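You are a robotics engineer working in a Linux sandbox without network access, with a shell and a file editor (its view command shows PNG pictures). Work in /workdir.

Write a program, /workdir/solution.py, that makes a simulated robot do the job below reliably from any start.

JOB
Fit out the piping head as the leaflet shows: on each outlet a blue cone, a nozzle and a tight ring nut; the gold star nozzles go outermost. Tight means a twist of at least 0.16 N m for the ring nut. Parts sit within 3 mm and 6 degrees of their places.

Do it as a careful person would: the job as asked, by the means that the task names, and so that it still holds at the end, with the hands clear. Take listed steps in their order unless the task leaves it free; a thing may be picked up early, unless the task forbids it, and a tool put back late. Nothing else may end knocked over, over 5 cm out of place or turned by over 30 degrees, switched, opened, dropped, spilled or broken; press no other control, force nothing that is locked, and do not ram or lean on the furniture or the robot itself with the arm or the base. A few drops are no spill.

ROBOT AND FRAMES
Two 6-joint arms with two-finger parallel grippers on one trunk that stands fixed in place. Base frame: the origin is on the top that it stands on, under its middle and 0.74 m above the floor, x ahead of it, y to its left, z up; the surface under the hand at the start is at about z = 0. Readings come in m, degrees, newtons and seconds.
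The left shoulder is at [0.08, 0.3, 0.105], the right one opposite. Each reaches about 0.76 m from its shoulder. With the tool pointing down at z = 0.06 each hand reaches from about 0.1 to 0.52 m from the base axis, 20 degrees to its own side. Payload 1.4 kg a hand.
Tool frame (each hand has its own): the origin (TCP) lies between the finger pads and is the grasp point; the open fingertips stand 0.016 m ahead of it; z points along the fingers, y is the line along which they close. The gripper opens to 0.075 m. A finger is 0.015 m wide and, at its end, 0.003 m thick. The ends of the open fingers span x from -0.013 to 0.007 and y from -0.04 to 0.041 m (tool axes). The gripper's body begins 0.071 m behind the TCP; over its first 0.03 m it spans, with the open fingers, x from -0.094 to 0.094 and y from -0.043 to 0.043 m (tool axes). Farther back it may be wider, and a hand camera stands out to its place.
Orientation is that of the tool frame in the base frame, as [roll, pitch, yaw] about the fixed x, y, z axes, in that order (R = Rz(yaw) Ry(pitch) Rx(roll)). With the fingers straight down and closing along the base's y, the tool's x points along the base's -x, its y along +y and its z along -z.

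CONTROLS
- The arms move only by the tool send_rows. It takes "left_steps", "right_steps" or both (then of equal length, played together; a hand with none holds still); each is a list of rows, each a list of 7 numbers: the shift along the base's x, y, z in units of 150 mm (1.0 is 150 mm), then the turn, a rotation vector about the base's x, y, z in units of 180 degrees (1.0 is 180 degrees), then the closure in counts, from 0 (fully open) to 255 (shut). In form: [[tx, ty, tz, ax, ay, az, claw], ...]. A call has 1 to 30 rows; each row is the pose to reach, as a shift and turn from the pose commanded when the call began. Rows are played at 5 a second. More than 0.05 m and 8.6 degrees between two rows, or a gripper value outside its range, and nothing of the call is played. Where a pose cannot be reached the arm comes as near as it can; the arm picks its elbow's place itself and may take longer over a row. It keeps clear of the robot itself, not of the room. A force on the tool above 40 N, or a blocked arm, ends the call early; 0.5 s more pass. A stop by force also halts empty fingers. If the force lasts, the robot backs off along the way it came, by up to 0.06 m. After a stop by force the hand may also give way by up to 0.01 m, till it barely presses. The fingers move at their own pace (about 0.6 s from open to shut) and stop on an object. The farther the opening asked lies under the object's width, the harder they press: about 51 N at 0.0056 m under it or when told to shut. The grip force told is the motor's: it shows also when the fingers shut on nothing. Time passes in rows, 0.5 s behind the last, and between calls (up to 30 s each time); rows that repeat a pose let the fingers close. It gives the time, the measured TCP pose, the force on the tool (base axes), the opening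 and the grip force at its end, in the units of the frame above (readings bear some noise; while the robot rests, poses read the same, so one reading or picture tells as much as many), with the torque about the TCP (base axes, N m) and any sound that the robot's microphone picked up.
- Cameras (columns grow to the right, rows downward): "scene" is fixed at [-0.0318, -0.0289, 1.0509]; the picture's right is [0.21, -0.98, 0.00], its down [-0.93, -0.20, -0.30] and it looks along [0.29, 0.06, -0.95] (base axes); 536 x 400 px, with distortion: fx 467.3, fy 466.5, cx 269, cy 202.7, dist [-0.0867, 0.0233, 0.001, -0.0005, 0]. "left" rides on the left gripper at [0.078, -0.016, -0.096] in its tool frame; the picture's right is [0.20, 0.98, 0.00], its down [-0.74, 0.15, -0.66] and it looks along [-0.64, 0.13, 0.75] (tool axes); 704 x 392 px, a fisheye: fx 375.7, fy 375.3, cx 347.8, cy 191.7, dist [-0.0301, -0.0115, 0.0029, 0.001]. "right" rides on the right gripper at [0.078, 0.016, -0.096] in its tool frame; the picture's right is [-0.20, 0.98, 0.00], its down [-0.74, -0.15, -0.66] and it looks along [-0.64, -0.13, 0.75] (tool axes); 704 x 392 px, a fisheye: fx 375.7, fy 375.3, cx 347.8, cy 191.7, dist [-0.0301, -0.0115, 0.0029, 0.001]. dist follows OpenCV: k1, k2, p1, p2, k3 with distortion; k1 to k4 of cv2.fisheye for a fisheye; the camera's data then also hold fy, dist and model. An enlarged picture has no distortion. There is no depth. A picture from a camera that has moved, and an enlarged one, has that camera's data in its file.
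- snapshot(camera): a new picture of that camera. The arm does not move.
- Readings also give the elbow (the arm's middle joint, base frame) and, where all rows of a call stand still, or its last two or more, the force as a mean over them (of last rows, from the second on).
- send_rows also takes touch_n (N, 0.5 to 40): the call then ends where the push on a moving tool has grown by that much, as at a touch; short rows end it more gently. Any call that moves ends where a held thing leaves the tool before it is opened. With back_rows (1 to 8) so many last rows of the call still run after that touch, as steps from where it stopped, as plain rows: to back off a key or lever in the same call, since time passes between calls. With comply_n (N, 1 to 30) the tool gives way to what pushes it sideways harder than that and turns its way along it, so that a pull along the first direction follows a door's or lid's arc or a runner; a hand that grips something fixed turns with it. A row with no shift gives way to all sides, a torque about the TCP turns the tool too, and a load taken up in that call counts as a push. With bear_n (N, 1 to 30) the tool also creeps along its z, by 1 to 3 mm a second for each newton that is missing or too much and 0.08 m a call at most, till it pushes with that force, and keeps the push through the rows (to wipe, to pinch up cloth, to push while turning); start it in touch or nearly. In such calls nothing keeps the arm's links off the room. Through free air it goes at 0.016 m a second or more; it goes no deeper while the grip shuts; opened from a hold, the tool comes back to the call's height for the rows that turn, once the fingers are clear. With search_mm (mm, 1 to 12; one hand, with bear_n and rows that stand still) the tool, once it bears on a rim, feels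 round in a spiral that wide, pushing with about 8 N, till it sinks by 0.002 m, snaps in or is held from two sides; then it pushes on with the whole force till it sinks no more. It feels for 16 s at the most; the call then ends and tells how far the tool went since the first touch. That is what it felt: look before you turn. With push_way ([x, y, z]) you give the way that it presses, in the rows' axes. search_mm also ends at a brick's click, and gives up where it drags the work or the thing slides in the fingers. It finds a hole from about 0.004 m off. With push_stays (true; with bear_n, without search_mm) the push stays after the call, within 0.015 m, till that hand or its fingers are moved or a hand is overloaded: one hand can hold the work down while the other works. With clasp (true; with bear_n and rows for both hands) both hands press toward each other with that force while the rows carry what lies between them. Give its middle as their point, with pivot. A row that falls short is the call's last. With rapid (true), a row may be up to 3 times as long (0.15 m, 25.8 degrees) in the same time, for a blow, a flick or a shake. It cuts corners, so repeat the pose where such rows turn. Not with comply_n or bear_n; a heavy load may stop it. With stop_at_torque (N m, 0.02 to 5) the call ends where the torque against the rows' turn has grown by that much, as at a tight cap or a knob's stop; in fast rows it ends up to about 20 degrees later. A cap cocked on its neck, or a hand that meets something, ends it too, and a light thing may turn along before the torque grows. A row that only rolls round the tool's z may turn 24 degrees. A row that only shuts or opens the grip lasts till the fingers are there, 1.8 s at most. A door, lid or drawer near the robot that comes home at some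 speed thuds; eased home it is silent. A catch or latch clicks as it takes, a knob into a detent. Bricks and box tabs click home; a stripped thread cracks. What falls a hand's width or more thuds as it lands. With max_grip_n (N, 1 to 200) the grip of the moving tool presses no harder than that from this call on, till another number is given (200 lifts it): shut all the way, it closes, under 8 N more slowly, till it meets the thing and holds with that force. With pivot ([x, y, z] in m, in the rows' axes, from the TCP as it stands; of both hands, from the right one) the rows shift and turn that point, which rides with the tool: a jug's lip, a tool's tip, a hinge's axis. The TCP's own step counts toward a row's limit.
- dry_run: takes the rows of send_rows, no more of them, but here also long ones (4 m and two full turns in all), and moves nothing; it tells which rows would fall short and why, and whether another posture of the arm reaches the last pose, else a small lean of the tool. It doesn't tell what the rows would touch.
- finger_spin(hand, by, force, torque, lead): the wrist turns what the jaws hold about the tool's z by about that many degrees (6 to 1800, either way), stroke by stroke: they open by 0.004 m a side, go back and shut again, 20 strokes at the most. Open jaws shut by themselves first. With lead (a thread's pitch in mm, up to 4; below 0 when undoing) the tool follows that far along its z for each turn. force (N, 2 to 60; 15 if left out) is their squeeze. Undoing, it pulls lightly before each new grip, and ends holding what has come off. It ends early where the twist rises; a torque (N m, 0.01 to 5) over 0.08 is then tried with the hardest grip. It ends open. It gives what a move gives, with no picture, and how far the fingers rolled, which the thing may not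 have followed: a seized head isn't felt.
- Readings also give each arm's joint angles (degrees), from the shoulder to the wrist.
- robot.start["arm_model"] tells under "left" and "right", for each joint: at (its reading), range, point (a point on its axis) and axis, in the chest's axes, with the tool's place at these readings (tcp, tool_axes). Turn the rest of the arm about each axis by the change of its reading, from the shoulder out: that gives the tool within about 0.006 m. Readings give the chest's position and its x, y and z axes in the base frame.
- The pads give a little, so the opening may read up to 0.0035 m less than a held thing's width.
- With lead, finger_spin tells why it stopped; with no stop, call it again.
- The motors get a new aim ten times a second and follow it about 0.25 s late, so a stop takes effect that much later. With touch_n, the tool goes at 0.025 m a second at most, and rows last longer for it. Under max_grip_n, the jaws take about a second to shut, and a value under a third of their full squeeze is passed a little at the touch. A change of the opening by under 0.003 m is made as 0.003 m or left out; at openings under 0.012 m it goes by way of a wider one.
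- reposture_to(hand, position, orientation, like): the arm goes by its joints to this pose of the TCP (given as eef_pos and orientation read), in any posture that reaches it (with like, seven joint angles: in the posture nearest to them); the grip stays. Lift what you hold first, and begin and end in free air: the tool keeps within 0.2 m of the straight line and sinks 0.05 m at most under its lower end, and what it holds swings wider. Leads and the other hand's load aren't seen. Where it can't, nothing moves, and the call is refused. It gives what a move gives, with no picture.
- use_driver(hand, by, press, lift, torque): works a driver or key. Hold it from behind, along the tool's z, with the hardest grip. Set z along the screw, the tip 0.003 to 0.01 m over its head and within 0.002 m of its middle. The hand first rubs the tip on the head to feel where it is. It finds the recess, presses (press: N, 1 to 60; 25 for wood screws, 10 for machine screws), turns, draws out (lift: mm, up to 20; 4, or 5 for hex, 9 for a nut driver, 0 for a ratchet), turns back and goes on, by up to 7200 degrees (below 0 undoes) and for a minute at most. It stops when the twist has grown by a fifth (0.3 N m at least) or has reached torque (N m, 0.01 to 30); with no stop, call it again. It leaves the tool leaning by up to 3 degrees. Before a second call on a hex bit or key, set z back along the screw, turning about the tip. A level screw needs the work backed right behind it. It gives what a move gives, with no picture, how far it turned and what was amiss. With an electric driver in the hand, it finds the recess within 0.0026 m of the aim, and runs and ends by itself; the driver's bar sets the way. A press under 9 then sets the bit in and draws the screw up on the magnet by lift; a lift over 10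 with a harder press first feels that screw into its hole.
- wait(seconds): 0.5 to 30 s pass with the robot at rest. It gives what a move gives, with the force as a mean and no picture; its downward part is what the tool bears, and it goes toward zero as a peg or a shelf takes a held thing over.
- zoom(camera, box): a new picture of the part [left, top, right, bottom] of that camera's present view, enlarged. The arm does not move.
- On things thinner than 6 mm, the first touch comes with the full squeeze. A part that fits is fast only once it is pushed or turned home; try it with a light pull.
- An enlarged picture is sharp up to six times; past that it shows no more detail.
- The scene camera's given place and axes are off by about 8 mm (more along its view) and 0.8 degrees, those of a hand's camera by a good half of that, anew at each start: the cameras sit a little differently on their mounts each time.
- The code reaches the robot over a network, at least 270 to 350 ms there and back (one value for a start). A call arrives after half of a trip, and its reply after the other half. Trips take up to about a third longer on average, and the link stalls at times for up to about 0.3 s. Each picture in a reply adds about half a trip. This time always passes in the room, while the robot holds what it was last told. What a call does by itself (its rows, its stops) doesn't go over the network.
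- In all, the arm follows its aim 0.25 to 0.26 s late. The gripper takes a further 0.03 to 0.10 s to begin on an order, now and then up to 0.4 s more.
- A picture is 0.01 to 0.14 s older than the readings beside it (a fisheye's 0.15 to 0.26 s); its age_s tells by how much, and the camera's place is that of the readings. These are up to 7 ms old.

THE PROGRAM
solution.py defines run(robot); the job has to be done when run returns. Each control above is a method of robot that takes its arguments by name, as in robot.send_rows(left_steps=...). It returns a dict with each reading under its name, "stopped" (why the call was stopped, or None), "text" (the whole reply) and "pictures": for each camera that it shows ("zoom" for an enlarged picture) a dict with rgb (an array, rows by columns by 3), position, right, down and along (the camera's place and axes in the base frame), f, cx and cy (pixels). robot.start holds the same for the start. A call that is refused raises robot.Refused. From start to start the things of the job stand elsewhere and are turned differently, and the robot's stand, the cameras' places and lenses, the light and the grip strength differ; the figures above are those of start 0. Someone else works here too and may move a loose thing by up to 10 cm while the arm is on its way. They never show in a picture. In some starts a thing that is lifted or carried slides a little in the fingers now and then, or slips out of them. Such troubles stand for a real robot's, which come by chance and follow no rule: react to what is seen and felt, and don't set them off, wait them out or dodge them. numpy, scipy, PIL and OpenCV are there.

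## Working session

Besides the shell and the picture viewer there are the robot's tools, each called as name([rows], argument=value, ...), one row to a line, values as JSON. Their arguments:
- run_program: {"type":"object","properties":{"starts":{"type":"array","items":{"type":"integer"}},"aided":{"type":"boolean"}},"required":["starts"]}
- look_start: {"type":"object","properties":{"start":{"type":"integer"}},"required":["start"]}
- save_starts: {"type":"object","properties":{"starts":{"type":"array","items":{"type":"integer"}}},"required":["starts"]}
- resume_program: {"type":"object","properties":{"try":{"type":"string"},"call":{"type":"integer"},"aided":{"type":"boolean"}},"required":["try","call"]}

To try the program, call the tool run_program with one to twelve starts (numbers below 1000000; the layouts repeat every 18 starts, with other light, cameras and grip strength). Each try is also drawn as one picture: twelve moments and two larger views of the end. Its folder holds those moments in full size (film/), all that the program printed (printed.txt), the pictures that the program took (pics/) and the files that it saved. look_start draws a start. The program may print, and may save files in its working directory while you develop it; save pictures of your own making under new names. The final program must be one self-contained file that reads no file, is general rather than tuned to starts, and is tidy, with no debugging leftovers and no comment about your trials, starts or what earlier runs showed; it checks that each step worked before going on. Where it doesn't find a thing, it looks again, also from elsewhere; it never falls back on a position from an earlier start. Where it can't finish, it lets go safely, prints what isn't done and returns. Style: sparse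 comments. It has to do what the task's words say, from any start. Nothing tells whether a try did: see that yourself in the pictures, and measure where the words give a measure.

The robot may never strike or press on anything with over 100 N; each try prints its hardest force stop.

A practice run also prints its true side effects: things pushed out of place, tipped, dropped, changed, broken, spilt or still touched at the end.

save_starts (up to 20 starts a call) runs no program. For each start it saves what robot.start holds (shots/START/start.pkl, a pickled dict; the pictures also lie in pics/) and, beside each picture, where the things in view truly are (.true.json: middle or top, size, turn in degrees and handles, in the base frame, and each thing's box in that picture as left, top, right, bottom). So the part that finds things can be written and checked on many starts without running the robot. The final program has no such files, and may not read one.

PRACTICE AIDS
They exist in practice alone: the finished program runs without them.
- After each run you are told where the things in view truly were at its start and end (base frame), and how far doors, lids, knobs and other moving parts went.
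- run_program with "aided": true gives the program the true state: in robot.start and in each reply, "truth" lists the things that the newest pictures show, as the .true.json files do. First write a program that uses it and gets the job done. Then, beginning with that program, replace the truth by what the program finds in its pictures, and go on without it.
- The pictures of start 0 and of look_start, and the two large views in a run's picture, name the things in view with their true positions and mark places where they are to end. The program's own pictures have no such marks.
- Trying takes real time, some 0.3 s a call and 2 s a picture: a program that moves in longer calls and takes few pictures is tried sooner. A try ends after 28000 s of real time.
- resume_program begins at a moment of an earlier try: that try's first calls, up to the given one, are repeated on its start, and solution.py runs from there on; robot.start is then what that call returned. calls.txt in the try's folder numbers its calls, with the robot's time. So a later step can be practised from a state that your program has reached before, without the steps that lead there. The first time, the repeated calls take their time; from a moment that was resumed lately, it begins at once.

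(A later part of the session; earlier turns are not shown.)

```bash
cd /workdir && cat src/g_job.py
```

```text
# ---------------------------------------------------------------- the job

CARRY_GRIP, TURN_GRIP, TWIST_GRIP = 15, 18, 35
# The wrist's friction reads as up to about 0.2 N m, so this much leaves well over 0.16 N m on the nut.
TIGHT_READING = 0.5


def sound(fit, quality=0.4):
    return fit is not None and fit.quality > quality and fit.share > 0.45


class Fitter:
    def __init__(self, robot):
        self.arms = [Arm(robot, side) for side in ("left", "right")]
        self.world = World(self.arms)
        self.scout = Scout(self.world)
        self.planner = Planner(self.world, self.scout)
        self.surveys, self.lost = 0, dict.fromkeys(SEAT, 0)

    def locate(self, arm, part):
        """A close look at a loose part; forgets the part if it is not there."""
        view = arm.close_up(part.middle, 42 * MM)
        fit = track(view, part.kind, part.place, 14 * MM, lean=10 * DEG)
        if not sound(fit, 0.5):
            fits = [fit, search(view, part.kind, part.middle, [UP, *fallen_axes(part.kind)], 14 * MM)]
            fit = best_of(filter(sound, fits))
        show(view, [fit], "locate")  #dbg
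        if fit is None or not looks_right(fit, expected=True):
            self.world.forget(part)
            raise Setback(f"a {part.kind} is not where it was seen")
        dbg("  see", part.kind, fit.quality, fit.share, fit.middle / MM, (fit.middle - part.middle) / MM, fit.place.axis / DEG)  #dbg
        return self.world.observe(part, fit)

    def check_grip(self, arm, view=None):
        """Measures how the part lies in the fingers; gives its place."""
        kind = arm.load.kind
        guess = arm.held.moved(arm.tool())
        middle = guess.at(SHAPES[kind].middle)
        view = view or arm.close_up(middle, 36 * MM)
        fit = track(view, kind, guess, lean=10 * DEG)
        if not sound(fit, 0.5):
            axes = [turn(arm.tool()[:3, 1] * lean) @ guess.axis for lean in np.arange(-48, 49, 12) * DEG]
            fit = best_of(f for f in (fit, search(view, kind, middle, axes)) if sound(f, 0.3))
        show(view, [fit], "grip")  #dbg
        if fit is None:
            raise Setback(f"the {kind} is not to be seen in the {arm.side} hand")
        was = arm.held  #dbg
        arm.held = fit.place.moved(view.fingers.to_tool)
        dbg("  grip", fit.quality, fit.share, "change", (arm.held.foot - was.foot) / MM, angle(was.axis, arm.held.axis) / DEG, "w", arm.opening / MM)  #dbg
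        return fit.place

    def locate_outlet(self, view, outlet, stack, covers):
        """The fits of an outlet and of the topmost part on it, or None if it is not seen with just these parts."""
        kind, guess = stack[-1] if stack else ("outlet", outlet.place)
        axis = self.world.head[:3, 2]
        top = base = track(view, kind, guess, 12 * MM, 0.04, covers, 3 * DEG)
        if not sound(top) or (stack and not looks_right(top, expected=True)) or angle(top.place.axis, axis) > 6 * DEG:
            show(view, [top], "nooutlet", covers)  #dbg
            return None
        if stack:
            base = outlet_under(top)
            covers = [*covers, *((SHAPES[k], base.place.raised(SEAT[k])) for k, _ in stack)]
            seen = track(view, "outlet", Place(base.place.foot, axis), 3 * MM, 0, covers, 0.2 * DEG)
            if seen: dbg("  under", seen.quality, seen.share, (seen.middle - base.middle) / MM)  #dbg
            if seen and seen.quality > 0.4 and norm(seen.middle - base.middle) < 2.5 * MM:
                base = seen
        show(view, [top, base], "outlet", covers)  #dbg
        dbg("  outlet", kind, top.quality, top.share, base.place.foot / MM, (base.middle - outlet.middle) / MM, top.place.axis / DEG)  #dbg
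        return (base, top) if norm(base.middle - outlet.middle) < 12 * MM else None

    def hover(self, arm, T):
        goal = arm.joints_for(T)
        if arm.slack(goal) < -6 * DEG:
            raise Setback(f"the {arm.side} arm cannot reach there")
        self.scout.go(arm, arm.clipped(goal))
        arm.settle()

    def withdraw(self, arm, height, way=None):
        T = arm.tool()
        while height > 5 * MM and arm.slack(arm.joints_for(arm.lifted(T, height, way))) < -DEG:
            height -= 5 * MM
        arm.glide(arm.lifted(T, height, way), within=3 * MM, tries=1)

    def pick(self, arm, part, T, held):
        def room(pose=T):
            return min(self.world.clearance(arm, arm.joints_for(pose), JAWS[part.kind], [part])[0], 0)

        planned, planned_room = held.moved(T), room()
        self.hover(arm, arm.lifted(T, LIFT))
        arm.open(JAWS[part.kind])
        self.world.take_in(fit for fit in detect(arm.snapshot(), STOCK) if plausible(fit) and fit.quality > 0.5)
        for height, within in ((18 * MM, 2 * MM), (0, 1.2 * MM)):
            place = self.locate(arm, part)
            if self.world.adopt(part):
                raise Setback(f"a {part.kind} sits on an outlet already")
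            if norm(place.foot - planned.foot) > 15 * MM or angle(place.axis, planned.axis) > 12 * DEG:
                raise Setback(f"a {part.kind} lies otherwise than it seemed")
            if room() < planned_room - 4 * MM:
                raise Setback(f"something has come in the way of a {part.kind}")
            T = aligned(T, held, place)
            arm.glide(arm.lifted(T, height), within=within, tries=4)
        if norm(arm.tool()[:3, 3] - T[:3, 3]) > 4 * MM:
            raise Blocked(f"the {arm.side} hand did not get down to the {part.kind}")
        arm.shut(CARRY_GRIP)
        if arm.empty:
            raise Blocked(f"the {arm.side} hand missed the {part.kind}")
        self.world.remove(part)
        arm.load, arm.held = part, place.moved(inverse(arm.tool()))
        self.withdraw(arm, LIFT)
        self.check_grip(arm)

    def release(self, arm, way=None):
        """Lets the part go, backs off and looks where it has come to rest."""
        part = arm.load
        part.place = arm.held.moved(arm.tool())
        self.world.things.append(part)
        arm.open(JAWS[part.kind])
        self.withdraw(arm, LIFT, way)
        self.locate(arm, part)

    def set_down(self, arm, T, held):
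        """Lets the part go on the board, where it would be with this pose and grip."""
        place = held.moved(T)
        with self.planner.trying(arm, T):
            self.hover(arm, arm.lifted(aligned(T, arm.held, place), LIFT))
        with contextlib.suppress(Setback):
            self.check_grip(arm)
        arm.glide(arm.lifted(aligned(T, arm.held, place), 4 * MM), within=1.5 * MM, tries=3)
        arm.press(-7 * MM * UP)
        self.release(arm)

    def aim_at(self, arm, outlet):
        """Brings the held part beside and over an outlet and looks; gives the line along which it has to go."""
        kind = arm.load.kind
        for attempt in range(4):
            T, beside = self.planner.approach(arm, outlet, kind, arm.held)
            self.hover(arm, beside)
            view = arm.close_up([outlet.middle, arm.held.moved(arm.tool()).at(SHAPES[kind].middle)], 32 * MM)
            covers = [(SHAPES[kind], self.check_grip(arm, view))]
            found = self.locate_outlet(view, outlet, outlet.stack(), covers)
            if found:
                top = Sighting(found[1])
                base = self.world.observe(outlet, found[0])
                foot = top.place.at(-SEAT["cone"]) if top.kind == "cone" else base.foot
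                return Place(foot, base.axis + self.world.head[:3, 2])
            self.planner.failed.append((arm, T))
            if attempt == 0:
                continue
            for count in reversed(range(outlet.filled)):
                found = self.locate_outlet(view, outlet, outlet.stack()[:count], covers)
                if found and sound(found[1], 0.6):
                    outlet.filled = count
                    self.world.misses.append((outlet.next, outlet.middle))
                    raise Setback(f"a {outlet.next} no longer sits on its outlet")
            self.scout.seek_head()
        raise Setback("an outlet is not to be seen")

    def mount(self, arm, outlet):
        part = arm.load
        rest, mouth, clear = np.array(STOPS[part.kind]) * MM

        def over(height):
            return aligned(arm.tool(), arm.held, line.raised(height))

        for _ in range(3):
            line = self.aim_at(arm, outlet)
            arm.glide(over(clear), within=2.5 * MM, tries=2)
            arm.glide(over(mouth), within=2 * MM, tries=2)
            self.check_grip(arm)
            arm.servo(over(mouth))
            arm.glide(over(rest + MM), step=7 * MM, within=1.5 * MM, tries=1)
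            arm.press(-5 * MM * line.axis)
            side, height = line.split(arm.held.moved(arm.tool()).foot)
            dbg("  pressed", side / MM, (height - rest) / MM)  #dbg
            if height - rest < 2.5 * MM and norm(side) < 4 * MM:
                break
            self.planner.failed.append((arm, arm.tool()))
            self.withdraw(arm, clear - height, line.axis)
        else:
            raise Setback(f"the {part.kind} did not go on")
        if part.kind == "nut":
            arm.load, outlet.nut = None, line.raised(rest)
            outlet.filled += 1
            self.screw(arm, outlet, arm.held)
        else:
            self.release(arm, line.axis)
            if not self.world.adopt(part):
                raise Setback(f"the {part.kind} does not sit right")

    def locate_nut(self, arm, outlet):
        guess, nozzle = outlet.nut, outlet.wanted[1]
        view = arm.close_up(guess.at(14 * MM), 40 * MM)
        covers = [(SHAPES[nozzle], guess.raised(SEAT[nozzle] - SEAT["nut"]))]
        fit = track(view, "nut", guess, 10 * MM, 0.04, covers, 2 * DEG)
        show(view, [fit], "nut" if sound(fit, 0.3) else "nonut", covers)  #dbg
        if not sound(fit, 0.3) or not looks_right(fit):
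            outlet.filled, outlet.turned = 2, 0.0
            self.world.misses.append(("nut", outlet.middle))
            raise Setback("a nut is not to be seen on its outlet")
        dbg("  nut", fit.quality, fit.share, fit.place.foot / MM, (fit.place.foot - guess.foot) / MM, fit.place.axis / DEG)  #dbg
        outlet.nut = Place(fit.place.foot, fit.place.axis + self.world.head[:3, 2])

    def arc(self, arm, outlet, held, place, sense, pitch=0.0):
        """Close postures that turn the hand round the nut as far as there is room. Sense 1 tightens."""
        angles = sense * np.arange(0, 230, 1.5) * DEG
        axis = place.frame([0, 1.0, 0])
        screwing = pose(about(2, -angles), -np.outer(angles * pitch / (2 * np.pi), UP))
        q = arm.joints_for(axis @ screwing @ inverse(axis) @ aligned(arm.tool(), held, place))
        slack = arm.slack(q)
        gaps = self.world.clearance(arm, np.nan_to_num(q), JAWS["nut"], [outlet])
        free = (slack >= np.clip(slack[0], -2 * DEG, STROKE_SLACK)) & (gaps >= min(gaps[0], 0) - MM)
        path = q[1:np.argmin(np.r_[free, False])]
        playable = len(arm.playable(path))
        return path if playable == len(path) else path[:playable - min(3, playable // 4)]

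    def regrip(self, arm, outlet, held, sense, force):
        """Lets go of the nut, turns the hand back and takes hold again."""
        stopped = arm.state["stopped"]
        place = Place((held.moved(arm.tool()).foot + outlet.nut.foot) / 2, outlet.nut.axis)
        arm.open(JAWS["nut"])
        if stopped:
            arm.settle(1.0)
        arm.sweep(thinned(self.arc(arm, outlet, held, place, -sense), 8))
        self.locate_nut(arm, outlet)
        arm.servo(aligned(arm.tool(), held, outlet.nut), 1.2 * MM, 3)
        arm.shut(force)
        if abs(arm.opening - 42 * MM) > 4 * MM:
            raise Setback("the fingers did not get hold of the nut")

    def stroke(self, arm, outlet, held, sense=1):
        """Turns the gripped nut as far as the wrist goes; tells whether it met a stop."""
        before, place = arm.tool(), held.moved(arm.tool())
        bearing = 2 * MM if outlet.turned < np.pi else 0
        path = self.arc(arm, outlet, held, place.raised(-bearing), sense, THREAD_PITCH)
        arm.sweep(thinned(path, 5), stop_at_torque=0.25 if sense > 0 else 1.5)
        twist = -sense * turn_of(arm.tool()[:3, :3] @ before[:3, :3].T) @ place.axis
        outlet.turned += sense * ((twist + 1) % (2 * np.pi) - 1)
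        dbg("  stroke", len(path) * 1.5, outlet.turned / DEG, bool(arm.state["stopped"]), arm.state[arm.side + "_torque"])  #dbg
        return bool(arm.state["stopped"])

    def twist(self, arm, outlet, held):
        """Leans on the nut a little more at a time; tells whether it stands the tightening torque."""
        place = held.moved(arm.tool())
        before = arm.q  #dbg
        for q in self.arc(arm, outlet, held, place, 1)[2:18]:
            arm.play([q] * 3, rapid=True)
            torque = np.dot(arm.state[arm.side + "_torque"], place.axis)
            dbg("  twist", torque, (arm.aim - arm.q)[5] / DEG, (arm.q - before)[5] / DEG)  #dbg
            if torque > TIGHT_READING and (arm.aim - arm.q)[5] > 3 * DEG:
                return True
        return False

    def undo(self, arm, outlet, held):
        """Backs a nut that has jammed short of its seat off the thread, so that it can start afresh."""
        outlet.restarted = True
        for _ in range(30):
            if outlet.turned < -30 * DEG:
                break
            self.regrip(arm, outlet, held, -1, 1.5 * TWIST_GRIP)
            self.stroke(arm, outlet, held, -1)
        outlet.turned = max(outlet.turned, 0.0)

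    def screw(self, arm, outlet, first_grip):
        """Runs a nut down its thread and tightens it. The fingers are round it already."""
        held = grip("nut", np.arctan2(-first_grip.axis[0], -first_grip.axis[2])).raised(-MM)
        stopped = arm.claw == 255 and self.stroke(arm, outlet, first_grip)
        stalls, limit = 0, outlet.turned + 1.5 * FULL_TURN
        while not outlet.tight and stalls < 3 and outlet.turned < limit:
            due, before = stopped or outlet.turned > FULL_TURN, outlet.turned
            self.regrip(arm, outlet, held, 1, TWIST_GRIP if due or before > 0.75 * FULL_TURN else TURN_GRIP)
            if not (due and self.twist(arm, outlet, held)):
                stopped = self.stroke(arm, outlet, held)
                stalls = stalls + 1 if outlet.turned - before < 12 * DEG else 0
            elif outlet.turned > 0.8 * FULL_TURN or outlet.restarted:
                outlet.tight = True
            else:
                self.undo(arm, outlet, held)
                stopped = False
        self.leave_nut(arm, outlet, held)
        if not outlet.tight:
            raise Setback("a nut did not come tight")

    def leave_nut(self, arm, outlet, held):
        """Opens the hand, turns it to where it can rise over the nozzle, and does so."""
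        rise, place = STOPS["nut"][2] * MM, outlet.nut

        def room(path):
            q = arm.joints_for(arm.lifted(arm.tool(path), rise, place.axis))
            gaps = self.world.clearance(arm, np.nan_to_num(q), JAWS["nut"], [outlet])
            return np.minimum(np.minimum(arm.slack(q) / DEG, gaps / MM), 3)

        arm.open(JAWS["nut"])
        path = max((np.vstack([arm.q, self.arc(arm, outlet, held, place, sense)[5::6]]) for sense in (1, -1)),
                   key=lambda path: room(path).max())
        arm.sweep(path[1:room(path).argmax() + 1])
        self.withdraw(arm, rise, place.axis)

    def return_to_nut(self, outlet):
        outlet.visits += 1
        costs = self.planner.mount_costs(outlet, "nut")
        side, lean = np.unravel_index(costs.argmin(), costs.shape)
        arm, held = self.arms[side], grip("nut", LEANS[lean])
        arm.open(JAWS["nut"])
        T, beside = self.planner.approach(arm, outlet, "nut", held)
        self.planner.failed.append((arm, T))
        self.hover(arm, beside)
        outlet.nut = outlet.place.raised(SEAT["nut"] + THREAD_LENGTH / 2)
        self.locate_nut(arm, outlet)
        for height in (STOPS["nut"][2] * MM, 0):
            arm.glide(aligned(T, held, outlet.nut.raised(height)), within=2 * MM, tries=2)
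        self.screw(arm, outlet, held)

    def find_parts(self, outlets):
        """Seeks the parts that these outlets need next; tells whether any is at hand."""
        for kind in sorted({outlet.next for outlet in outlets}):
            needed = sum(outlet.next == kind for outlet in outlets)
            if len(self.world.loose(kind)) < needed - self.lost[kind]:
                self.scout.seek(kind, needed - self.lost[kind])
            self.lost[kind] = max(0, needed - len(self.world.loose(kind)))
        return any(self.world.loose(outlet.next) for outlet in outlets)

    def advance(self):
        """Does the next step of the job; tells whether there was any."""
        if not self.world.outlets:
            self.surveys += 1
            if self.surveys > 3:
                return False
            self.scout.survey()
        checkpoint(self)  #dbg
        for outlet in self.world.outlets:
            if outlet.next is None and not outlet.tight and outlet.visits < 5:
                self.return_to_nut(outlet)
                return True
        for stage in range(3):
            outlets = [outlet for outlet in self.world.outlets if outlet.filled == stage]
            if self.find_parts(outlets):
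                part, outlet = self.planner.next_pair(outlets)
                dbg("STEP", part.kind, part.middle / MM, angle(part.place.axis, UP) / DEG, "to", self.world.outlets.index(outlet))  #dbg
                arm, T, held, release = self.planner.grasp(part, outlet)
                with self.planner.trying(arm, T):
                    self.pick(arm, part, T, held)
                if release is None:
                    self.mount(arm, outlet)
                else:
                    self.set_down(arm, release, held)
                return True
        return False

    def free_hand(self, arm):
        """Backs a hand away from the work, and puts down what it holds."""
        with contextlib.suppress(Setback):
            arm.play([arm.aim] * 3)
        if arm.load and arm.empty:
            self.world.misses.append((arm.load.kind, arm.tool()[:3, 3]))
            arm.load = None
        if arm.claw == 255 and not arm.load:
            arm.open(arm.opening + 15 * MM)
        if self.world.clearance(arm, arm.q, arm.opening, loaded=True) < 15 * MM:
            at_outlet = any(norm(o.place.split(arm.tool()[:3, 3])[0]) < 25 * MM for o in self.world.outlets)
            self.withdraw(arm, 55 * MM, self.world.head[:3, 2] if at_outlet else UP)
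        if arm.load:
            frames = self.planner.resting_frames(arm.load.kind, [])
            poses, costs = self.planner.costs(arm, arm.load.kind, frames, [arm.held], [])
            self.set_down(arm, poses.reshape(-1, 4, 4)[(costs[..., 0] - 5 * frames[..., 2, 2]).argmin()], arm.held)

    def unload(self, arm):
        """Lowers a part that cannot be carried off onto whatever lies under it."""
        if arm.load:
            shape, place = SHAPES[arm.load.kind], arm.held.moved(arm.tool())
            depths = np.arange(0, 0.3, MM)
            below = place.at(shape.middle) - np.outer(depths + shape.rest_height(angle(place.axis, UP)), UP)
            landed = np.minimum(self.world.from_things(below), self.world.from_furniture(below)) < 3 * MM
            with contextlib.suppress(Setback):
                arm.glide(shifted(arm.tool(), -depths[landed.argmax()] * UP), within=3 * MM, tries=2)
            self.release(arm)

    def recover(self, trouble):
        report(trouble)
        for arm in self.arms:
            for remedy in [self.free_hand] * 4 + [self.unload]:
                try:
                    remedy(arm)
                    break
                except Setback as more:
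                    report(more)

    def work(self):
        for _ in range(60):
            try:
                if any(arm.load for arm in self.arms) or not self.advance():
                    break
            except Setback as trouble:
                self.recover(trouble)

    def finish(self):
        for arm in self.arms:
            try:
                self.scout.park(arm)
            except Setback as trouble:
                self.recover(trouble)
        left = [f"outlet {i + 1} lacks: {', '.join(outlet.wanted[outlet.filled:] or ['tightening'])}"
                for i, outlet in enumerate(self.world.outlets) if not outlet.tight]
        if not self.world.outlets:
            left = ["nothing was fitted"]
        print("Not done: " + "; ".join(left) if left else "All four outlets are fitted and their nuts are tight.")


def report(trouble):
    dbg("SETBACK", trouble)  #dbg
    print(f"Setback: {trouble}")


def run(robot):
    fitter = Fitter(robot)
    fitter.work()
    fitter.finish()
```

```bash
cd /workdir && cat src/d_world.py; cat src/z_dev.py; cat dev/ed.py
```

```text
# ---------------------------------------------------------------- what is where

# Each thing's bulk as cylinders: radius, bottom and top in mm.
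BULK = {"cone": ((9, 0, 10), (15, 10, 13), (11.5, 13, 29)), "nut": ((22, 0, 18),),
        "plain": ((15, 0, 2), (12.5, 2, 18), (10, 18, 32), (8, 32, 45)),
        "star": ((15, 0, 2), (12.5, 2, 18), (10.5, 18, 32), (8.5, 32, 45)),
        "outlet": ((17, -13, 0),), "holder": ((13.5, 0, 11),)}
BOARD_SIZE = np.array([0.30, 0.78])
STOCK = {"cone": 4, "star": 2, "plain": 2, "nut": 4, "holder": 4}
NOZZLES = ("star", "plain", "plain", "star")


def outside(excess):
    """The distance to a box, from how far a point lies beyond each pair of its faces."""
    return norm(np.maximum(excess, 0), axis=-1) + np.minimum(excess.max(-1), 0)


def from_segment(points, a, b):
    t = np.clip(((points - a) * (b - a)).sum(-1) / ((b - a) ** 2).sum(-1), 0, 1)
    return norm(points - a - t[..., None] * (b - a), axis=-1)


def from_part(points, kind, place):
    height = (points - place.foot) @ place.axis
    out = norm(points - place.foot - height[..., None] * place.axis, axis=-1)
    return np.min([outside(np.stack([out - r * MM, np.maximum(low * MM - height, height - high * MM)], axis=-1))
                   for r, low, high in BULK[kind]], axis=0)


class Sighting:
    """A fit, kept in the camera's frame so that it can be placed anew as the arm's model improves."""

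    def __init__(self, fit):
        self.arm, self.q = fit.view.source
        self.kind, self.local, self.quality, self.pixels = fit.kind, fit.local, fit.quality, fit.pixels
        self.middle = fit.local.at(SHAPES[fit.kind].middle)
        distance, doubt = norm(self.middle), 1 / fit.share ** 2
        sideways = 0.6 * MM + doubt * 0.3 * distance / fit.view.focal[0]
        depth = 0.6 * MM + doubt * distance * (0.002 + 8 / fit.pixels ** 2)
        sight = unit(self.middle)
        self.whiten = np.array([*across(sight), sight]) / np.array([[sideways], [sideways], [depth]])
        self.tilt = (0.4 + doubt * 900 / fit.pixels ** 2) * DEG

    @property
    def place(self):
        return self.local.moved(self.arm.camera(self.q))


class Thing:
    def __init__(self, kind, place, sightings=()):
        self.kind, self.place, self.sightings = kind, place, list(sightings)

    @property
    def middle(self):
        return self.place.at(SHAPES[self.kind].middle)

    @property
    def evidence(self):
        return sum(s.quality - 0.35 for s in self.sightings)


class Outlet(Thing):
    def __init__(self, nozzle):
        super().__init__("outlet", None)
        self.wanted, self.filled = ("cone", nozzle, "nut"), 0
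        self.nut, self.turned, self.visits = None, 0.0, 0
        self.restarted = self.tight = False

    @property
    def next(self):
        return (*self.wanted, None)[self.filled]

    def stack(self):
        """The parts on the outlet, each at its seat."""
        return [(kind, self.place.raised(SEAT[kind])) for kind in self.wanted[:self.filled]]


class World:
    """The things on the bench. Each sighting of them also serves to find the errors of the arms."""

    def __init__(self, arms):
        self.arms = arms
        self.things, self.outlets, self.records = [], [], []
        self.tips, self.misses = {}, []
        self.board = self.head = None

    def loose(self, kind):
        """The things of a kind that are not fitted, the surest first."""
        return sorted((t for t in self.things if t.kind == kind), key=lambda t: -t.evidence)

    def footing(self, thing):
        """The height of the ground on which a thing stands upright; NaN if that is in doubt."""
        if thing.kind == "outlet" or thing.place.axis[2] < 0.97:
            return np.nan
        if self.board is None:
            return np.nan if thing.kind == "cone" else BOARD_TOP
        beyond = outside(np.abs(carry(inverse(self.board), thing.place.foot)[:2]) - BOARD_SIZE / 2)
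        ground = BOARD_TOP * (beyond < 0)
        return ground if abs(beyond) > 8 * MM and abs(thing.place.foot[2] - ground) < 7 * MM else np.nan

    def calibrate(self):
        records = self.records + [t for t in self.things + self.outlets if t.sightings]
        seen = [s for t in records for s in t.sightings]
        if not seen:
            return
        owner = np.repeat(np.arange(len(records)), [len(t.sightings) for t in records])
        q, middles, axes, whiten, tilts = (np.array(column) for column in zip(
            *[(s.q, s.middle, s.local.axis, s.whiten, s.tilt) for s in seen]))
        by_arm = [np.array([s.arm is arm for s in seen]) for arm in self.arms]
        heights = np.array([self.footing(t) + SHAPES[t.kind].middle for t in records])
        standing, heights = np.isfinite(heights), np.nan_to_num(heights)
        trust = [np.ones(len(seen)), np.ones(len(seen)), standing * 1.0]

        def total(values):
            sums = np.zeros((len(records),) + values.shape[1:])
            np.add.at(sums, owner, values)
            return sums

        def misfit(x):
            biases = x.reshape(2, -1) * Arm.SPREAD
            T = np.zeros((len(seen), 4, 4))
            for arm, bias, its in zip(self.arms, biases, by_arm):
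                T[its] = arm.camera(q[its], bias)
            R = T[:, :3, :3]
            points = np.einsum("nij,nj->ni", R, middles) + T[:, :3, 3]
            directions = np.einsum("nij,nj->ni", R, axes)
            W = whiten @ R.transpose(0, 2, 1)
            weight = trust[0][:, None, None] * W.transpose(0, 2, 1) @ W
            level = trust[2] / (0.7 * MM) ** 2
            centres = np.linalg.solve(total(weight) + level[:, None, None] * np.outer(UP, UP),
                                      total(weight @ points[..., None]) + np.outer(level * heights, UP)[..., None])
            centres = centres[..., 0]
            mean_axes = unit(total(directions * (trust[1] / tilts ** 2)[:, None]))
            expected = np.where(standing[:, None], UP, mean_axes)
            groups = [np.einsum("nij,nj->ni", W, points - centres[owner]),
                      (directions - expected[owner]) / tilts[:, None],
                      (standing * (centres[:, 2] - heights))[:, None] / (0.7 * MM)]
            tips = [(unit(carry(inverse(arm.camera_mount(bias)), FINGERTIPS)) - self.tips[arm]).ravel() / 0.001
                    for arm, bias in zip(self.arms, biases) if arm in self.tips]
            flat = np.concatenate([x, *tips, *((g * np.sqrt(w)[:, None]).ravel() for g, w in zip(groups, trust))])
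            return flat, groups, centres, expected

        x = np.concatenate([arm.bias / Arm.SPREAD for arm in self.arms])
        for width in (8, 4, 2.5, 2.5):
            for _ in range(3):
                trust = [1 / (1 + (g ** 2).sum(1) / width ** 2) for g in misfit(x)[1]]
                trust[2] *= standing
            r = misfit(x)[0]
            J = np.array([(misfit(x + 1e-3 * e)[0] - r) / 1e-3 for e in np.eye(len(x))]).T
            x = x - np.linalg.solve(J.T @ J, J.T @ r)
        for arm, bias in zip(self.arms, x.reshape(2, -1) * Arm.SPREAD):
            arm.bias = bias
        for thing, centre, axis in zip(records, *misfit(x)[2:]):
            thing.place = Place(centre - SHAPES[thing.kind].middle * axis, axis)
        if self.outlets:
            feet = np.array([o.place.foot for o in self.outlets])
            along = unit(feet[-1] - feet[0])
            side = unit(cross(sum(o.place.axis * sum(s.tilt ** -2 for s in o.sightings) for o in self.outlets), along))
            self.head = pose(np.array([along, side, cross(along, side)]).T, feet.mean(0))

    def assign(self, sighting, things, within):
        """The thing that a sighting shows, if any. Its depth counts less than its direction."""
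        to_camera = inverse(sighting.arm.camera(sighting.q))
        sight = unit(sighting.middle)

        def gap(thing):
            offset = carry(to_camera, thing.middle) - sighting.middle
            return norm(offset - 0.6 * (offset @ sight) * sight)

        return min((t for t in things if t.kind == sighting.kind and gap(t) < within), key=gap, default=None)

    def group(self, sightings, within):
        things = []
        for s in sorted(sightings, key=lambda s: -s.pixels * s.quality):
            thing = self.assign(s, [t for t in things if all(o.q is not s.q for o in t.sightings)], within)
            if thing:
                thing.sightings.append(s)
            else:
                things.append(Thing(s.kind, s.place, [s]))
        return things

    def take_in(self, fits):
        """Adds the parts that were not known to be there."""
        for fit in fits:
            known = self.things + [Thing(*part) for o in self.outlets for part in o.stack()]
            missed = sum(kind == fit.kind and norm(place - fit.middle) < 12 * MM for kind, place in self.misses)
            steep = unit(fit.middle - fit.view.eye)[2] < -0.55
            gap = self.from_things(fit.middle[None])[0]
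            free = min(fit.middle[2], self.from_stands(fit.middle)) > 3 * MM and (fit.kind == "nut" or gap > 0)
            borne = min(fit.middle[2] - BOARD_TOP, gap) < 38 * MM
            if missed < 3 and steep and free and borne and not self.assign(Sighting(fit), known, 14 * MM):
                dbg("  new", fit.kind, fit.middle / MM, fit.place.axis, fit.quality)  #dbg
                self.things.append(Thing(fit.kind, fit.place, [Sighting(fit)]))

    def adopt(self, part):
        """Tells whether a part sits on an outlet that is due for it, and notes it there if so."""
        reach = 5 * MM + THREAD_LENGTH * (part.kind == "nut")
        for outlet in self.outlets:
            side, height = Place(outlet.place.foot, self.head[:3, 2]).split(part.place.foot)
            if norm(side) < 20 * MM: dbg("  seated", side / MM, (height - SEAT[part.kind]) / MM, angle(part.place.axis, self.head[:3, 2]) / DEG)  #dbg
            seated = norm(side) < 6 * MM and -6 * MM < height - SEAT[part.kind] < reach
            if outlet.next == part.kind and seated and angle(part.place.axis, self.head[:3, 2]) < 5 * DEG:
                self.remove(part)
                outlet.filled += 1
                return True
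        return False

    def forget(self, thing):
        """Gives up what is known of a thing, so that it is sought anew."""
        self.remove(thing)
        self.misses.append((thing.kind, thing.middle))

    def remove(self, thing):
        self.displace(thing, thing.place)
        self.things.remove(thing)

    def displace(self, thing, place):
        """Notes that a thing is no longer where it was seen."""
        if thing.sightings:
            self.records.append(Thing(thing.kind, thing.place, thing.sightings))
        thing.place, thing.sightings = place, []

    def observe(self, thing, fit):
        """Takes in a close look; gives the thing's place as seen from the hand's present posture."""
        if norm(fit.middle - thing.middle) > 9 * MM or angle(fit.place.axis, thing.place.axis) > 9 * DEG:
            dbg("  moved", thing.kind, (fit.middle - thing.middle) / MM)  #dbg
            self.displace(thing, fit.place)
        sighting = Sighting(fit)
        thing.sightings.append(sighting)
        self.calibrate()
        return sighting.place

    def find_head(self, found):
        """Picks the four evenly spaced outlets from among those seen; tells whether there are such."""
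        best, chosen = 0, []
        for a, b in itertools.combinations(sorted(found, key=lambda t: -t.middle[1]), 2):
            if abs(norm(a.middle - b.middle) - 3 * OUTLET_GAP) < 15 * MM:
                spots = np.linspace(a.middle, b.middle, 4)
                row = [min(found, key=lambda t: norm(t.middle - spot)) for spot in spots]
                evidence = sum(t.evidence for t in row)
                if max(norm(t.middle - spot) for t, spot in zip(row, spots)) < 12 * MM and evidence > best:
                    best, chosen = evidence, row
        if chosen and not self.outlets:
            self.outlets = [Outlet(nozzle) for nozzle in NOZZLES]
        for outlet, seen in zip(self.outlets, chosen):
            self.displace(outlet, seen.place)
            outlet.sightings = seen.sightings
        return bool(chosen)

    def find_board(self, views):
        """Lays the board's rectangle over the ground that has the colour of wood."""
        cell = 4 * MM
        grid = np.stack([*np.meshgrid(np.arange(0, 0.6, cell), np.arange(-0.64, 0.64, cell), indexing="ij")], axis=-1)
        points = np.c_[grid.reshape(-1, 2), np.full(grid[..., 0].size, BOARD_TOP / 2)]
        votes, counts = np.zeros(len(points)), np.zeros(len(points))
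        for arm in self.arms:
            cells, warmth = [], []
            for view in (v for v in views if v.source[0] is arm):
                now = arm.view(q=view.source[1])
                seen = np.flatnonzero(now.shows(points) & (unit(points - now.eye)[:, 2] < -0.5))
                u, v = np.round(now.project(points[seen])).astype(int).T
                rgb = view.rgb[v, u] + 1.0
                cells.append(seen[rgb[:, 0] > 90])
                warmth.append(np.clip(255 * (1 - rgb[:, 2] / rgb[:, 0]), 0, 255)[rgb[:, 0] > 90].astype(np.uint8))
            cells, warmth = np.concatenate(cells), np.concatenate(warmth)
            limit = cv2.threshold(warmth[None], 0, 1, cv2.THRESH_OTSU)[0]
            np.add.at(votes, cells, np.where(warmth > limit, 1, -1))
            np.add.at(counts, cells, 1)
        wood = (votes / (counts + 0.5)).reshape(grid.shape[:2]).astype(np.float32)
        best = -np.inf
        for yaw in np.arange(-12, 12.1, 0.5) * DEG:
            R = about(2, yaw)
            offsets = (np.mgrid[-60:61, -110:111].transpose(1, 2, 0) * cell) @ R[:2, :2]
            plank = np.clip(0.5 - (np.abs(offsets) - BOARD_SIZE / 2).max(-1) / cell, 0, 1).astype(np.float32)
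            score = cv2.filter2D(wood, -1, plank, borderType=cv2.BORDER_CONSTANT)
            if score.max() > best:
                best, self.board = score.max(), pose(R, np.r_[points[score.argmax(), :2], 0])

    def from_things(self, points, ignore=()):
        """The distance from each point to the head or the nearest part."""
        gaps = np.full(points.shape[:-1], 0.1)
        parts = [(t.kind, t.place) for t in self.things + self.outlets if t not in ignore]
        parts += [part for o in self.outlets if o not in ignore for part in o.stack()]
        for kind, place in parts:
            near = (np.abs(points[..., 0] - place.foot[0]) < 0.1) & (np.abs(points[..., 1] - place.foot[1]) < 0.1)
            gaps[near] = np.minimum(gaps[near], from_part(points[near], kind, place))
        if self.head is not None:
            local = carry(inverse(self.head), points) / MM
            for middle, half in ((-30, (152, 32, 17)), (-45, (165, 42, 4))):
                gaps = np.minimum(gaps, outside(np.abs(local - [0, 0, middle]) - half) * MM)
        return gaps

    def from_furniture(self, points):
        """The distance to the table, the board and the leaflet that leans behind it."""
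        if self.board is None:
            return np.minimum(points[..., 2] - 0.09, 0.8 * (0.43 + 0.7 * points[..., 2] - points[..., 0]))
        local = carry(inverse(self.board), points)
        board = outside(np.abs(local) - [*BOARD_SIZE / 2, BOARD_TOP])
        leaflet = 0.8 * (BOARD_SIZE[0] / 2 + 0.02 + 0.7 * local[..., 2] - local[..., 0])
        return np.minimum(np.minimum(board, leaflet), points[..., 2])

    def from_stands(self, points):
        """The distance to the trunk and to the feet of the arms."""
        gaps = [norm(points, axis=-1) - 0.055, norm(points[..., :2], axis=-1) - 0.027]
        for arm in self.arms:
            foot = arm.base * [1, 1, 0]
            gaps += [outside(np.abs(points - foot) - [0.037, 0.1, 0.01]), from_segment(points, foot, arm.base) - 0.04]
        return np.min(gaps, axis=0)

    def from_body(self, arm, q):
        """The gap between the hand and the robot as the robot reckons it: by its readings, with open jaws."""
        T, joints = arm.chain(q)
        spheres = arm.spheres(Arm.WIDEST)
        hand, shoulder, elbow = carry(T, spheres[:, :3]), joints[:, :1], joints[:, 1:2]
        gaps = [from_segment(hand, shoulder, shoulder + share * (elbow - shoulder)) - radius
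                for share, radius in ((0.01, 0.045), (0.13, 0.039), (1, 0.029))]
        return (np.min([*gaps, self.from_stands(hand)], axis=0) - spheres[:, 3]).min(1)

    def clearance(self, arm, q, opening, ignore=(), loaded=False):
        """The least gap between the arm and all else, for each of the postures."""
        q = np.atleast_2d(q)
        spheres = arm.spheres(opening)
        if loaded and arm.load:
            kind, place = arm.load.kind, arm.held
            rims = [circle(place.at(z * MM), place.axis, (r - 4) * MM, 4)
                    for r, low, high in BULK[kind] for z in (low + 3, high - 3)]
            spheres = np.r_[spheres, np.c_[np.vstack(rims), np.full(4 * len(rims), 5 * MM)]]
        joints = arm.chain(q)[1]
        forearm = np.linspace(joints[:, 1], joints[:, 2], 5, axis=1)
        points = np.concatenate([carry(arm.tool(q), spheres[:, :3]), forearm, joints[:, 4:]], axis=1)
        radii = np.r_[spheres[:, 3] + 0.03 * norm(spheres[:, :3], axis=1), np.full(6, 0.05)]
        gaps = np.min([self.from_things(points, ignore), self.from_furniture(points), self.from_stands(points)], axis=0)
        return np.minimum((gaps - radii).min(1), self.from_body(arm, q))

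    def route(self, arm, goal):
        """Postures that take the arm to the goal, clear of everything."""
        start = arm.q
        ends = self.clearance(arm, [start, goal], arm.opening, loaded=True)
        rng = np.random.default_rng(0)

        def raised(q, by):
            return arm.clipped(q - by * np.array([0, 0.8, 0.2, 0, 0, 0]), 4 * DEG)

        options = [[]] + [[raised(start, by), raised(goal, by)] for by in np.array([6, 12, 20, 30]) * DEG]
        for spread in np.linspace(0.1, 0.45, 120):
            tucked = [np.r_[q[0], 0, 1.45, 1.2, 0, q[5]] + rng.normal(0, spread, 6) for q in (start, goal)]
            options.append([raised(q + rng.uniform(0.1, 1) * (t - q), 0) for q, t in zip((start, goal), tucked)])
        best = (-np.inf, None)
        for stops in options:
            postures = [start, *stops, goal]
            path = np.array([q for a, b in zip(postures, postures[1:]) for q in arm.line(a, b, 0.25)])
            places = arm.tool(np.array([start, *path]))[:, :3, 3]
            needed = np.min([np.full(len(path), 22 * MM), *(end - 2 * MM + 0.2 * norm(places[1:] - places[i], axis=1)
                                                            for end, i in zip(ends, (0, -1)))], axis=0)
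            spare = ((self.clearance(arm, path, arm.opening, loaded=True) - needed) / np.maximum(needed, 0.01)).min()
            if spare > best[0]:
                best = (spare, postures[1:])
            if spare >= 0:
                break
        dbg("  route", len(best[1]), best[0], ends / MM)  #dbg
        if best[0] < -0.7:
            raise NoWay(f"the {arm.side} arm has no free way")
        return best[1]


import time as _time, pickle as _pickle, traceback as _tb
np.set_printoptions(precision=1, suppress=True, linewidth=200)
_S = {"t": 0, "n": 0, "calls": 0, "truth": None, "rec": []}
def dbg(*a):
    with open("log.txt", "a") as f:
        print(f"[{_S['calls']} {_S['t']:.0f}s]", *[round(float(x), 2) if isinstance(x, (float, np.floating)) else x for x in a], file=f)
def trace(arm):
    r = arm.state
    skip = ("time", "left_", "right_", "chest", "left joints", "right joints")
    odd = [l for l in r["text"].split("\n") if not l.startswith(skip)]
    if odd or r["stopped"]: dbg("  !!", r["stopped"], odd)
    _S["rec"].append((_S["calls"], arm.side, arm.aim.copy(), arm.q, r[arm.side + "_contact_force"], r[arm.side + "_torque"], arm.opening))
def show(view, fits, name, covers=()):
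    im = view.rgb[:, :, ::-1].copy()
    for f in fits:
        if f is None: continue
        u = view.outline(SHAPES[f.kind], f.place, [c for c in covers if norm(c[1].foot - f.place.foot) > 1e-6], max(1e-3, 3 / view.scale(f.middle)))[1]
        for a in u: cv2.circle(im, (int(a[0] * 8), int(a[1] * 8)), 6, (0, 255, 0), -1, cv2.LINE_AA, 3)
        if len(u): cv2.putText(im, f"{f.kind[0]}{f.quality:.2f}", tuple((u.min(0) + [0, -2]).astype(int).tolist()), 0, 0.7, (0, 0, 255), 2)
    cv2.imwrite(f"d_{_S['calls']:04d}_{name}.jpg", im)
    if view.source: _pickle.dump((view.T, view.fingers.to_tool, view.source[0].opening, view.source[0].side, view.source[1], _S["n"], [f and (f.kind, f.place.foot, f.place.axis) for f in fits]), open(f"d_{_S['calls']:04d}_{name}.pkl", "wb"))
class _Robot:
    def __init__(self, robot): self._r = robot; self.start = robot.start; self.Refused = robot.Refused
    def __getattr__(self, name):
        def call(**kw):
            _S["calls"] += 1
            if _S["t"] - _S.setdefault("t0", self.start.get("time", 0)) > CAP: raise RuntimeError("dev time cap")
            r = getattr(self._r, name)(**kw)
            _S["t"] = r.get("time", _S["t"]); _S["truth"] = r.get("truth") or _S["truth"]; _S["n"] += len(r.get("pictures") or ())
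            return r
        return call
def tru(point):
    T = [t for t in _S["truth"] or [] if norm(np.array(t["centre"]) - point) < 0.04 and "board" not in t["name"]]
    return [(t["name"], t["centre"], t["tilt"], t["yaw"]) for t in T]
RESUME = globals().get("RESUME")
CAP = globals().get("CAP", 2600)
def checkpoint(fitter):
    G = globals()
    class P(_pickle.Pickler):
        def persistent_id(s, o):
            if isinstance(o, type) and G.get(o.__name__) is o: return o.__name__
            if isinstance(o, _Robot): return "robot"
            if isinstance(o, np.ndarray) and o.dtype == np.uint8 and o.ndim == 3: return o.shape
    P(open(f"ck_{_S['calls']:04d}.pkl", "wb")).dump((_S["calls"], fitter))
def restore(robot, data=None):
    import io, base64, zlib
    class U(_pickle.Unpickler):
        def persistent_load(s, k): return robot if k == "robot" else np.zeros(k, np.uint8) if isinstance(k, tuple) else globals()[k]
    _S["calls"], fitter = U(io.BytesIO(data or zlib.decompress(base64.b85decode(RESUME)))).load()
    return fitter
_run = run
if RESUME:
    def _run(robot):
        fitter = restore(robot); globals().get("tweak", id)(fitter); fitter.work(); fitter.finish()
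def run(robot):
    t = _time.time(); c = _time.process_time()
    try: _run(_Robot(robot))
    except Exception: dbg(_tb.format_exc()); print(_tb.format_exc()[-600:])
    dbg("real", _time.time() - t, "cpu", _time.process_time() - c, "pics", _S["n"])
    _pickle.dump(_S["rec"], open("rec.pkl", "wb"))
def sub(p,*pairs):
    s=open(p).read()
    for a,b in zip(pairs[::2],pairs[1::2]):
        assert s.count(a)==1,(p,a,s.count(a))
        s=s.replace(a,b)
    open(p,'w').write(s)
def cut(p,a,b,new):
    s=open(p).read();i=s.index(a);j=s.index(b,i) if b else len(s)
    open(p,'w').write(s[:i]+new+s[j:])
A,B,C,D,E,F,G=('/workdir/src/%s.py'%n for n in 'a_geom b_vision c_arm d_world e_look f_plan g_job'.split())
```

View /workdir/runs/019_start76/film.png

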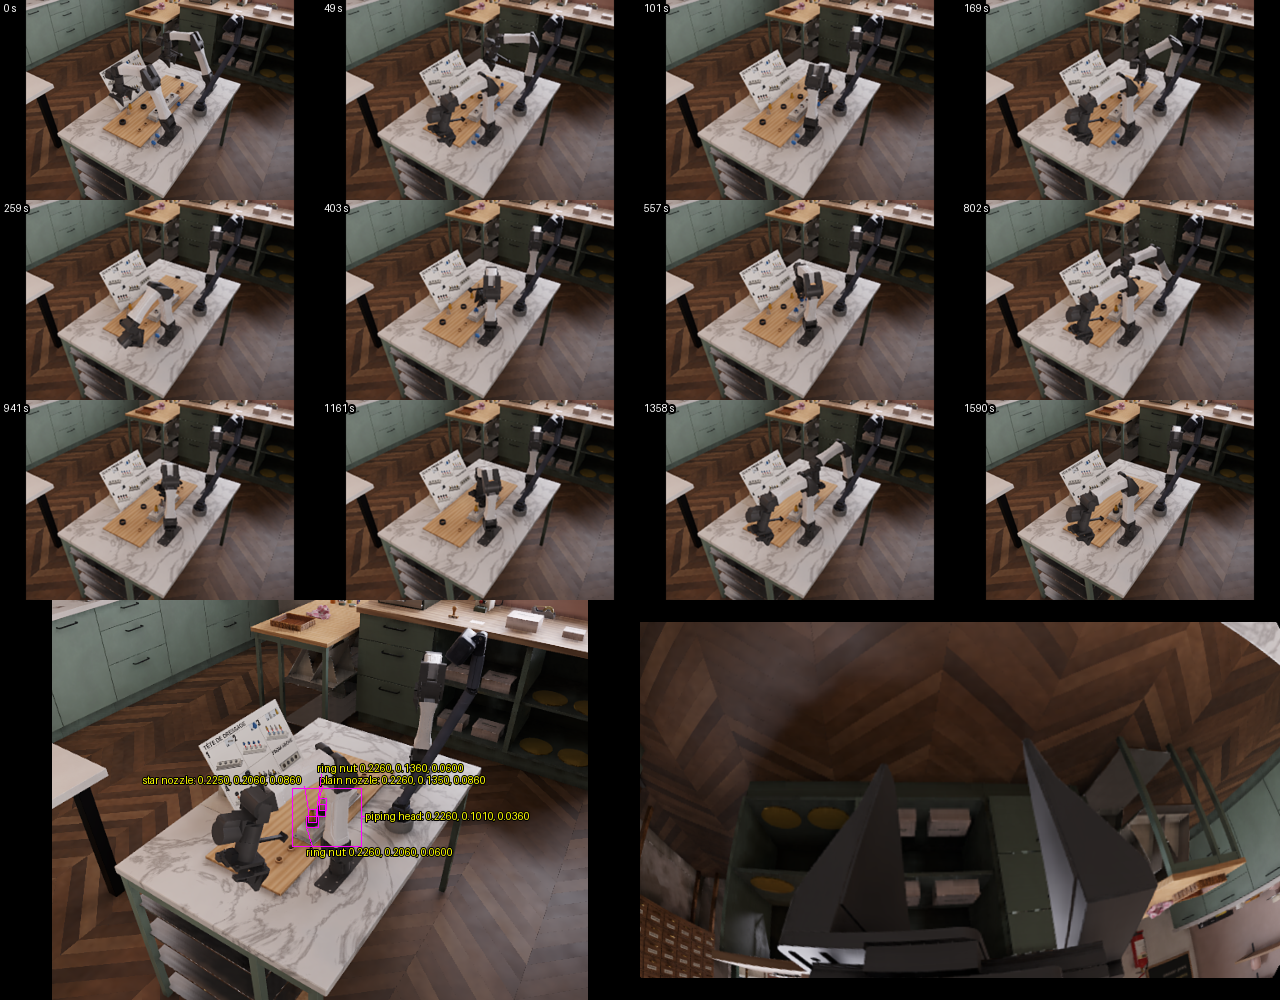

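```bash
cd /workdir && cat runs/019_start76/printed.txt; ls runs/019_start76 | grep -v '^d_' | head -40; grep -n -E "STEP|SETBACK|!!|new|moved" runs/019_start44/log.txt | cut -c1-220 | head -70
```

```text
Setback: a star is not where it was seen
All four outlets are fitted and their nuts are tight.
calls.txt
ck_0044.pkl
ck_0082.pkl
ck_0117.pkl
ck_0165.pkl
ck_0195.pkl
ck_0228.pkl
ck_0263.pkl
ck_0296.pkl
ck_0331.pkl
ck_0370.pkl
ck_0378.pkl
ck_0419.pkl
ck_0453.pkl
ck_0496.pkl
ck_0603.pkl
ck_0705.pkl
ck_0836.pkl
ck_0939.pkl
film
film.png
log.txt
pics
printed.txt
rec.pkl
solution.py
39:[44 70s] STEP cone [ 282.4 -224.8   26.5] 0.0 to 3
70:[83 146s] STEP cone [289.8 288.8  26.6] 0.0 to 0
102:[120 203s] STEP cone [ 181.1 -122.9   15.1] 0.0 to 2
107:[126 220s]   new nut [  97.3 -249.3   18.5] [1.  0.  0.1] 0.82
135:[162 268s] STEP cone [ 140.9 -124.1   16.1] 109.45 to 1
158:[194 327s]   moved cone [ 6.6  2.1 -2.2]
159:[194 327s] STEP cone [ 250.1 -351.2   25.4] 54.19 to 1
189:[231 387s] STEP star [363.2  59.1  34.5] 0.0 to 0
194:[238 405s] SETBACK a star is not where it was seen
196:[243 415s]   new star [345.    6.   36.2] [-0. -0.  1.] 0.75
197:[243 415s] STEP star [345.    6.   36.2] 2.25 to 0
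230:[279 473s] STEP plain [ 401.4 -180.5   34.2] 0.0 to 2
247:[304 514s]   !! stopped in row 7 (right hand): the held thing left the tool; the commanded pose is now the measured one ['stopped in row 7 (right hand): the held thing left the tool; the commanded pose is now the mea
248:[304 514s] SETBACK the right arm stopped: stopped in row 7 (right hand): the held thing left the tool; the commanded pose is now the measured one
250:[310 523s]   new holder [ 274.9 -223.1    4.1] [-0.  0.  1.] 0.76
251:[310 523s]   new plain [ 399.7 -158.4   27.8] [-0.  0.  1.] 0.71
252:[310 523s]   new plain [ 461.8 -101.8   23.7] [-1.  -0.1 -0.3] 0.51
253:[310 523s] STEP plain [472.4  78.7  34.5] 0.0 to 1
287:[360 599s] STEP plain [ 400.8 -161.5   34.5] 0.0 to 2
321:[402 664s] STEP star [485.7 -27.7  33.5] 3.77 to 3
354:[444 722s] STEP nut [380.3 -52.1  21.3] 0.0 to 2
384:[487 782s]   !! stopped in row 2 (right hand): the held thing left the tool; the commanded pose is now the measured one ['stopped in row 2 (right hand): the held thing left the tool; the commanded pose is now the mea
385:[487 782s] SETBACK the right arm stopped: stopped in row 2 (right hand): the held thing left the tool; the commanded pose is now the measured one
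387:[491 788s]   !! stopped in row 3 (right hand): the held thing left the tool; the commanded pose is now the measured one ['stopped in row 3 (right hand): the held thing left the tool; the commanded pose is now the mea
388:[491 788s] SETBACK the right arm stopped: stopped in row 3 (right hand): the held thing left the tool; the commanded pose is now the measured one
393:[497 796s] STEP nut [326.8 208.7  21.3] 0.0 to 1
439:[583 956s]   !! stopped in row 17 (left hand): the torque grew by the amount asked; the commanded pose is now the measured one ['stopped in row 17 (left hand): the torque grew by the amount asked; the commanded pose 
455:[607 988s] STEP nut [ 412.7 -280.7   20.1] 0.0 to 3
500:[692 1147s]   !! stopped in row 16 (right hand): the torque grew by the amount asked; the commanded pose is now the measured one ['stopped in row 16 (right hand): the torque grew by the amount asked; the commanded po
510:[710 1170s] STEP nut [369.6 372.6  20.7] 0.0 to 0
556:[798 1330s]   !! stopped in row 16 (left hand): the torque grew by the amount asked; the commanded pose is now the measured one ['stopped in row 16 (left hand): the torque grew by the amount asked; the commanded pose
565:[815 1351s] STEP nut [  97.4 -247.4   16.3] 83.13 to 2
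566:[815 1351s] SETBACK no way to grasp a nut was found
569:[821 1377s]   new nut [266.4 -45.1  64.1] [ 0. -0.  1.] 0.48
570:[821 1377s]   new plain [293.8 -37.5  68.3] [-0.1 -0.1  1. ] 0.43
571:[821 1377s] STEP nut [266.4 -45.1  64.1] 1.04 to 2
575:[826 1394s]   new holder [359.6   0.8  22.9] [-0. -0.  1.] 0.52
578:[827 1394s] SETBACK a nut sits on an outlet already
736:[1328 1968s]   !! stopped in row 3 (right hand): the torque grew by the amount asked; the commanded pose is now the measured one ['stopped in row 3 (right hand): the torque grew by the amount asked; the commanded pos
```

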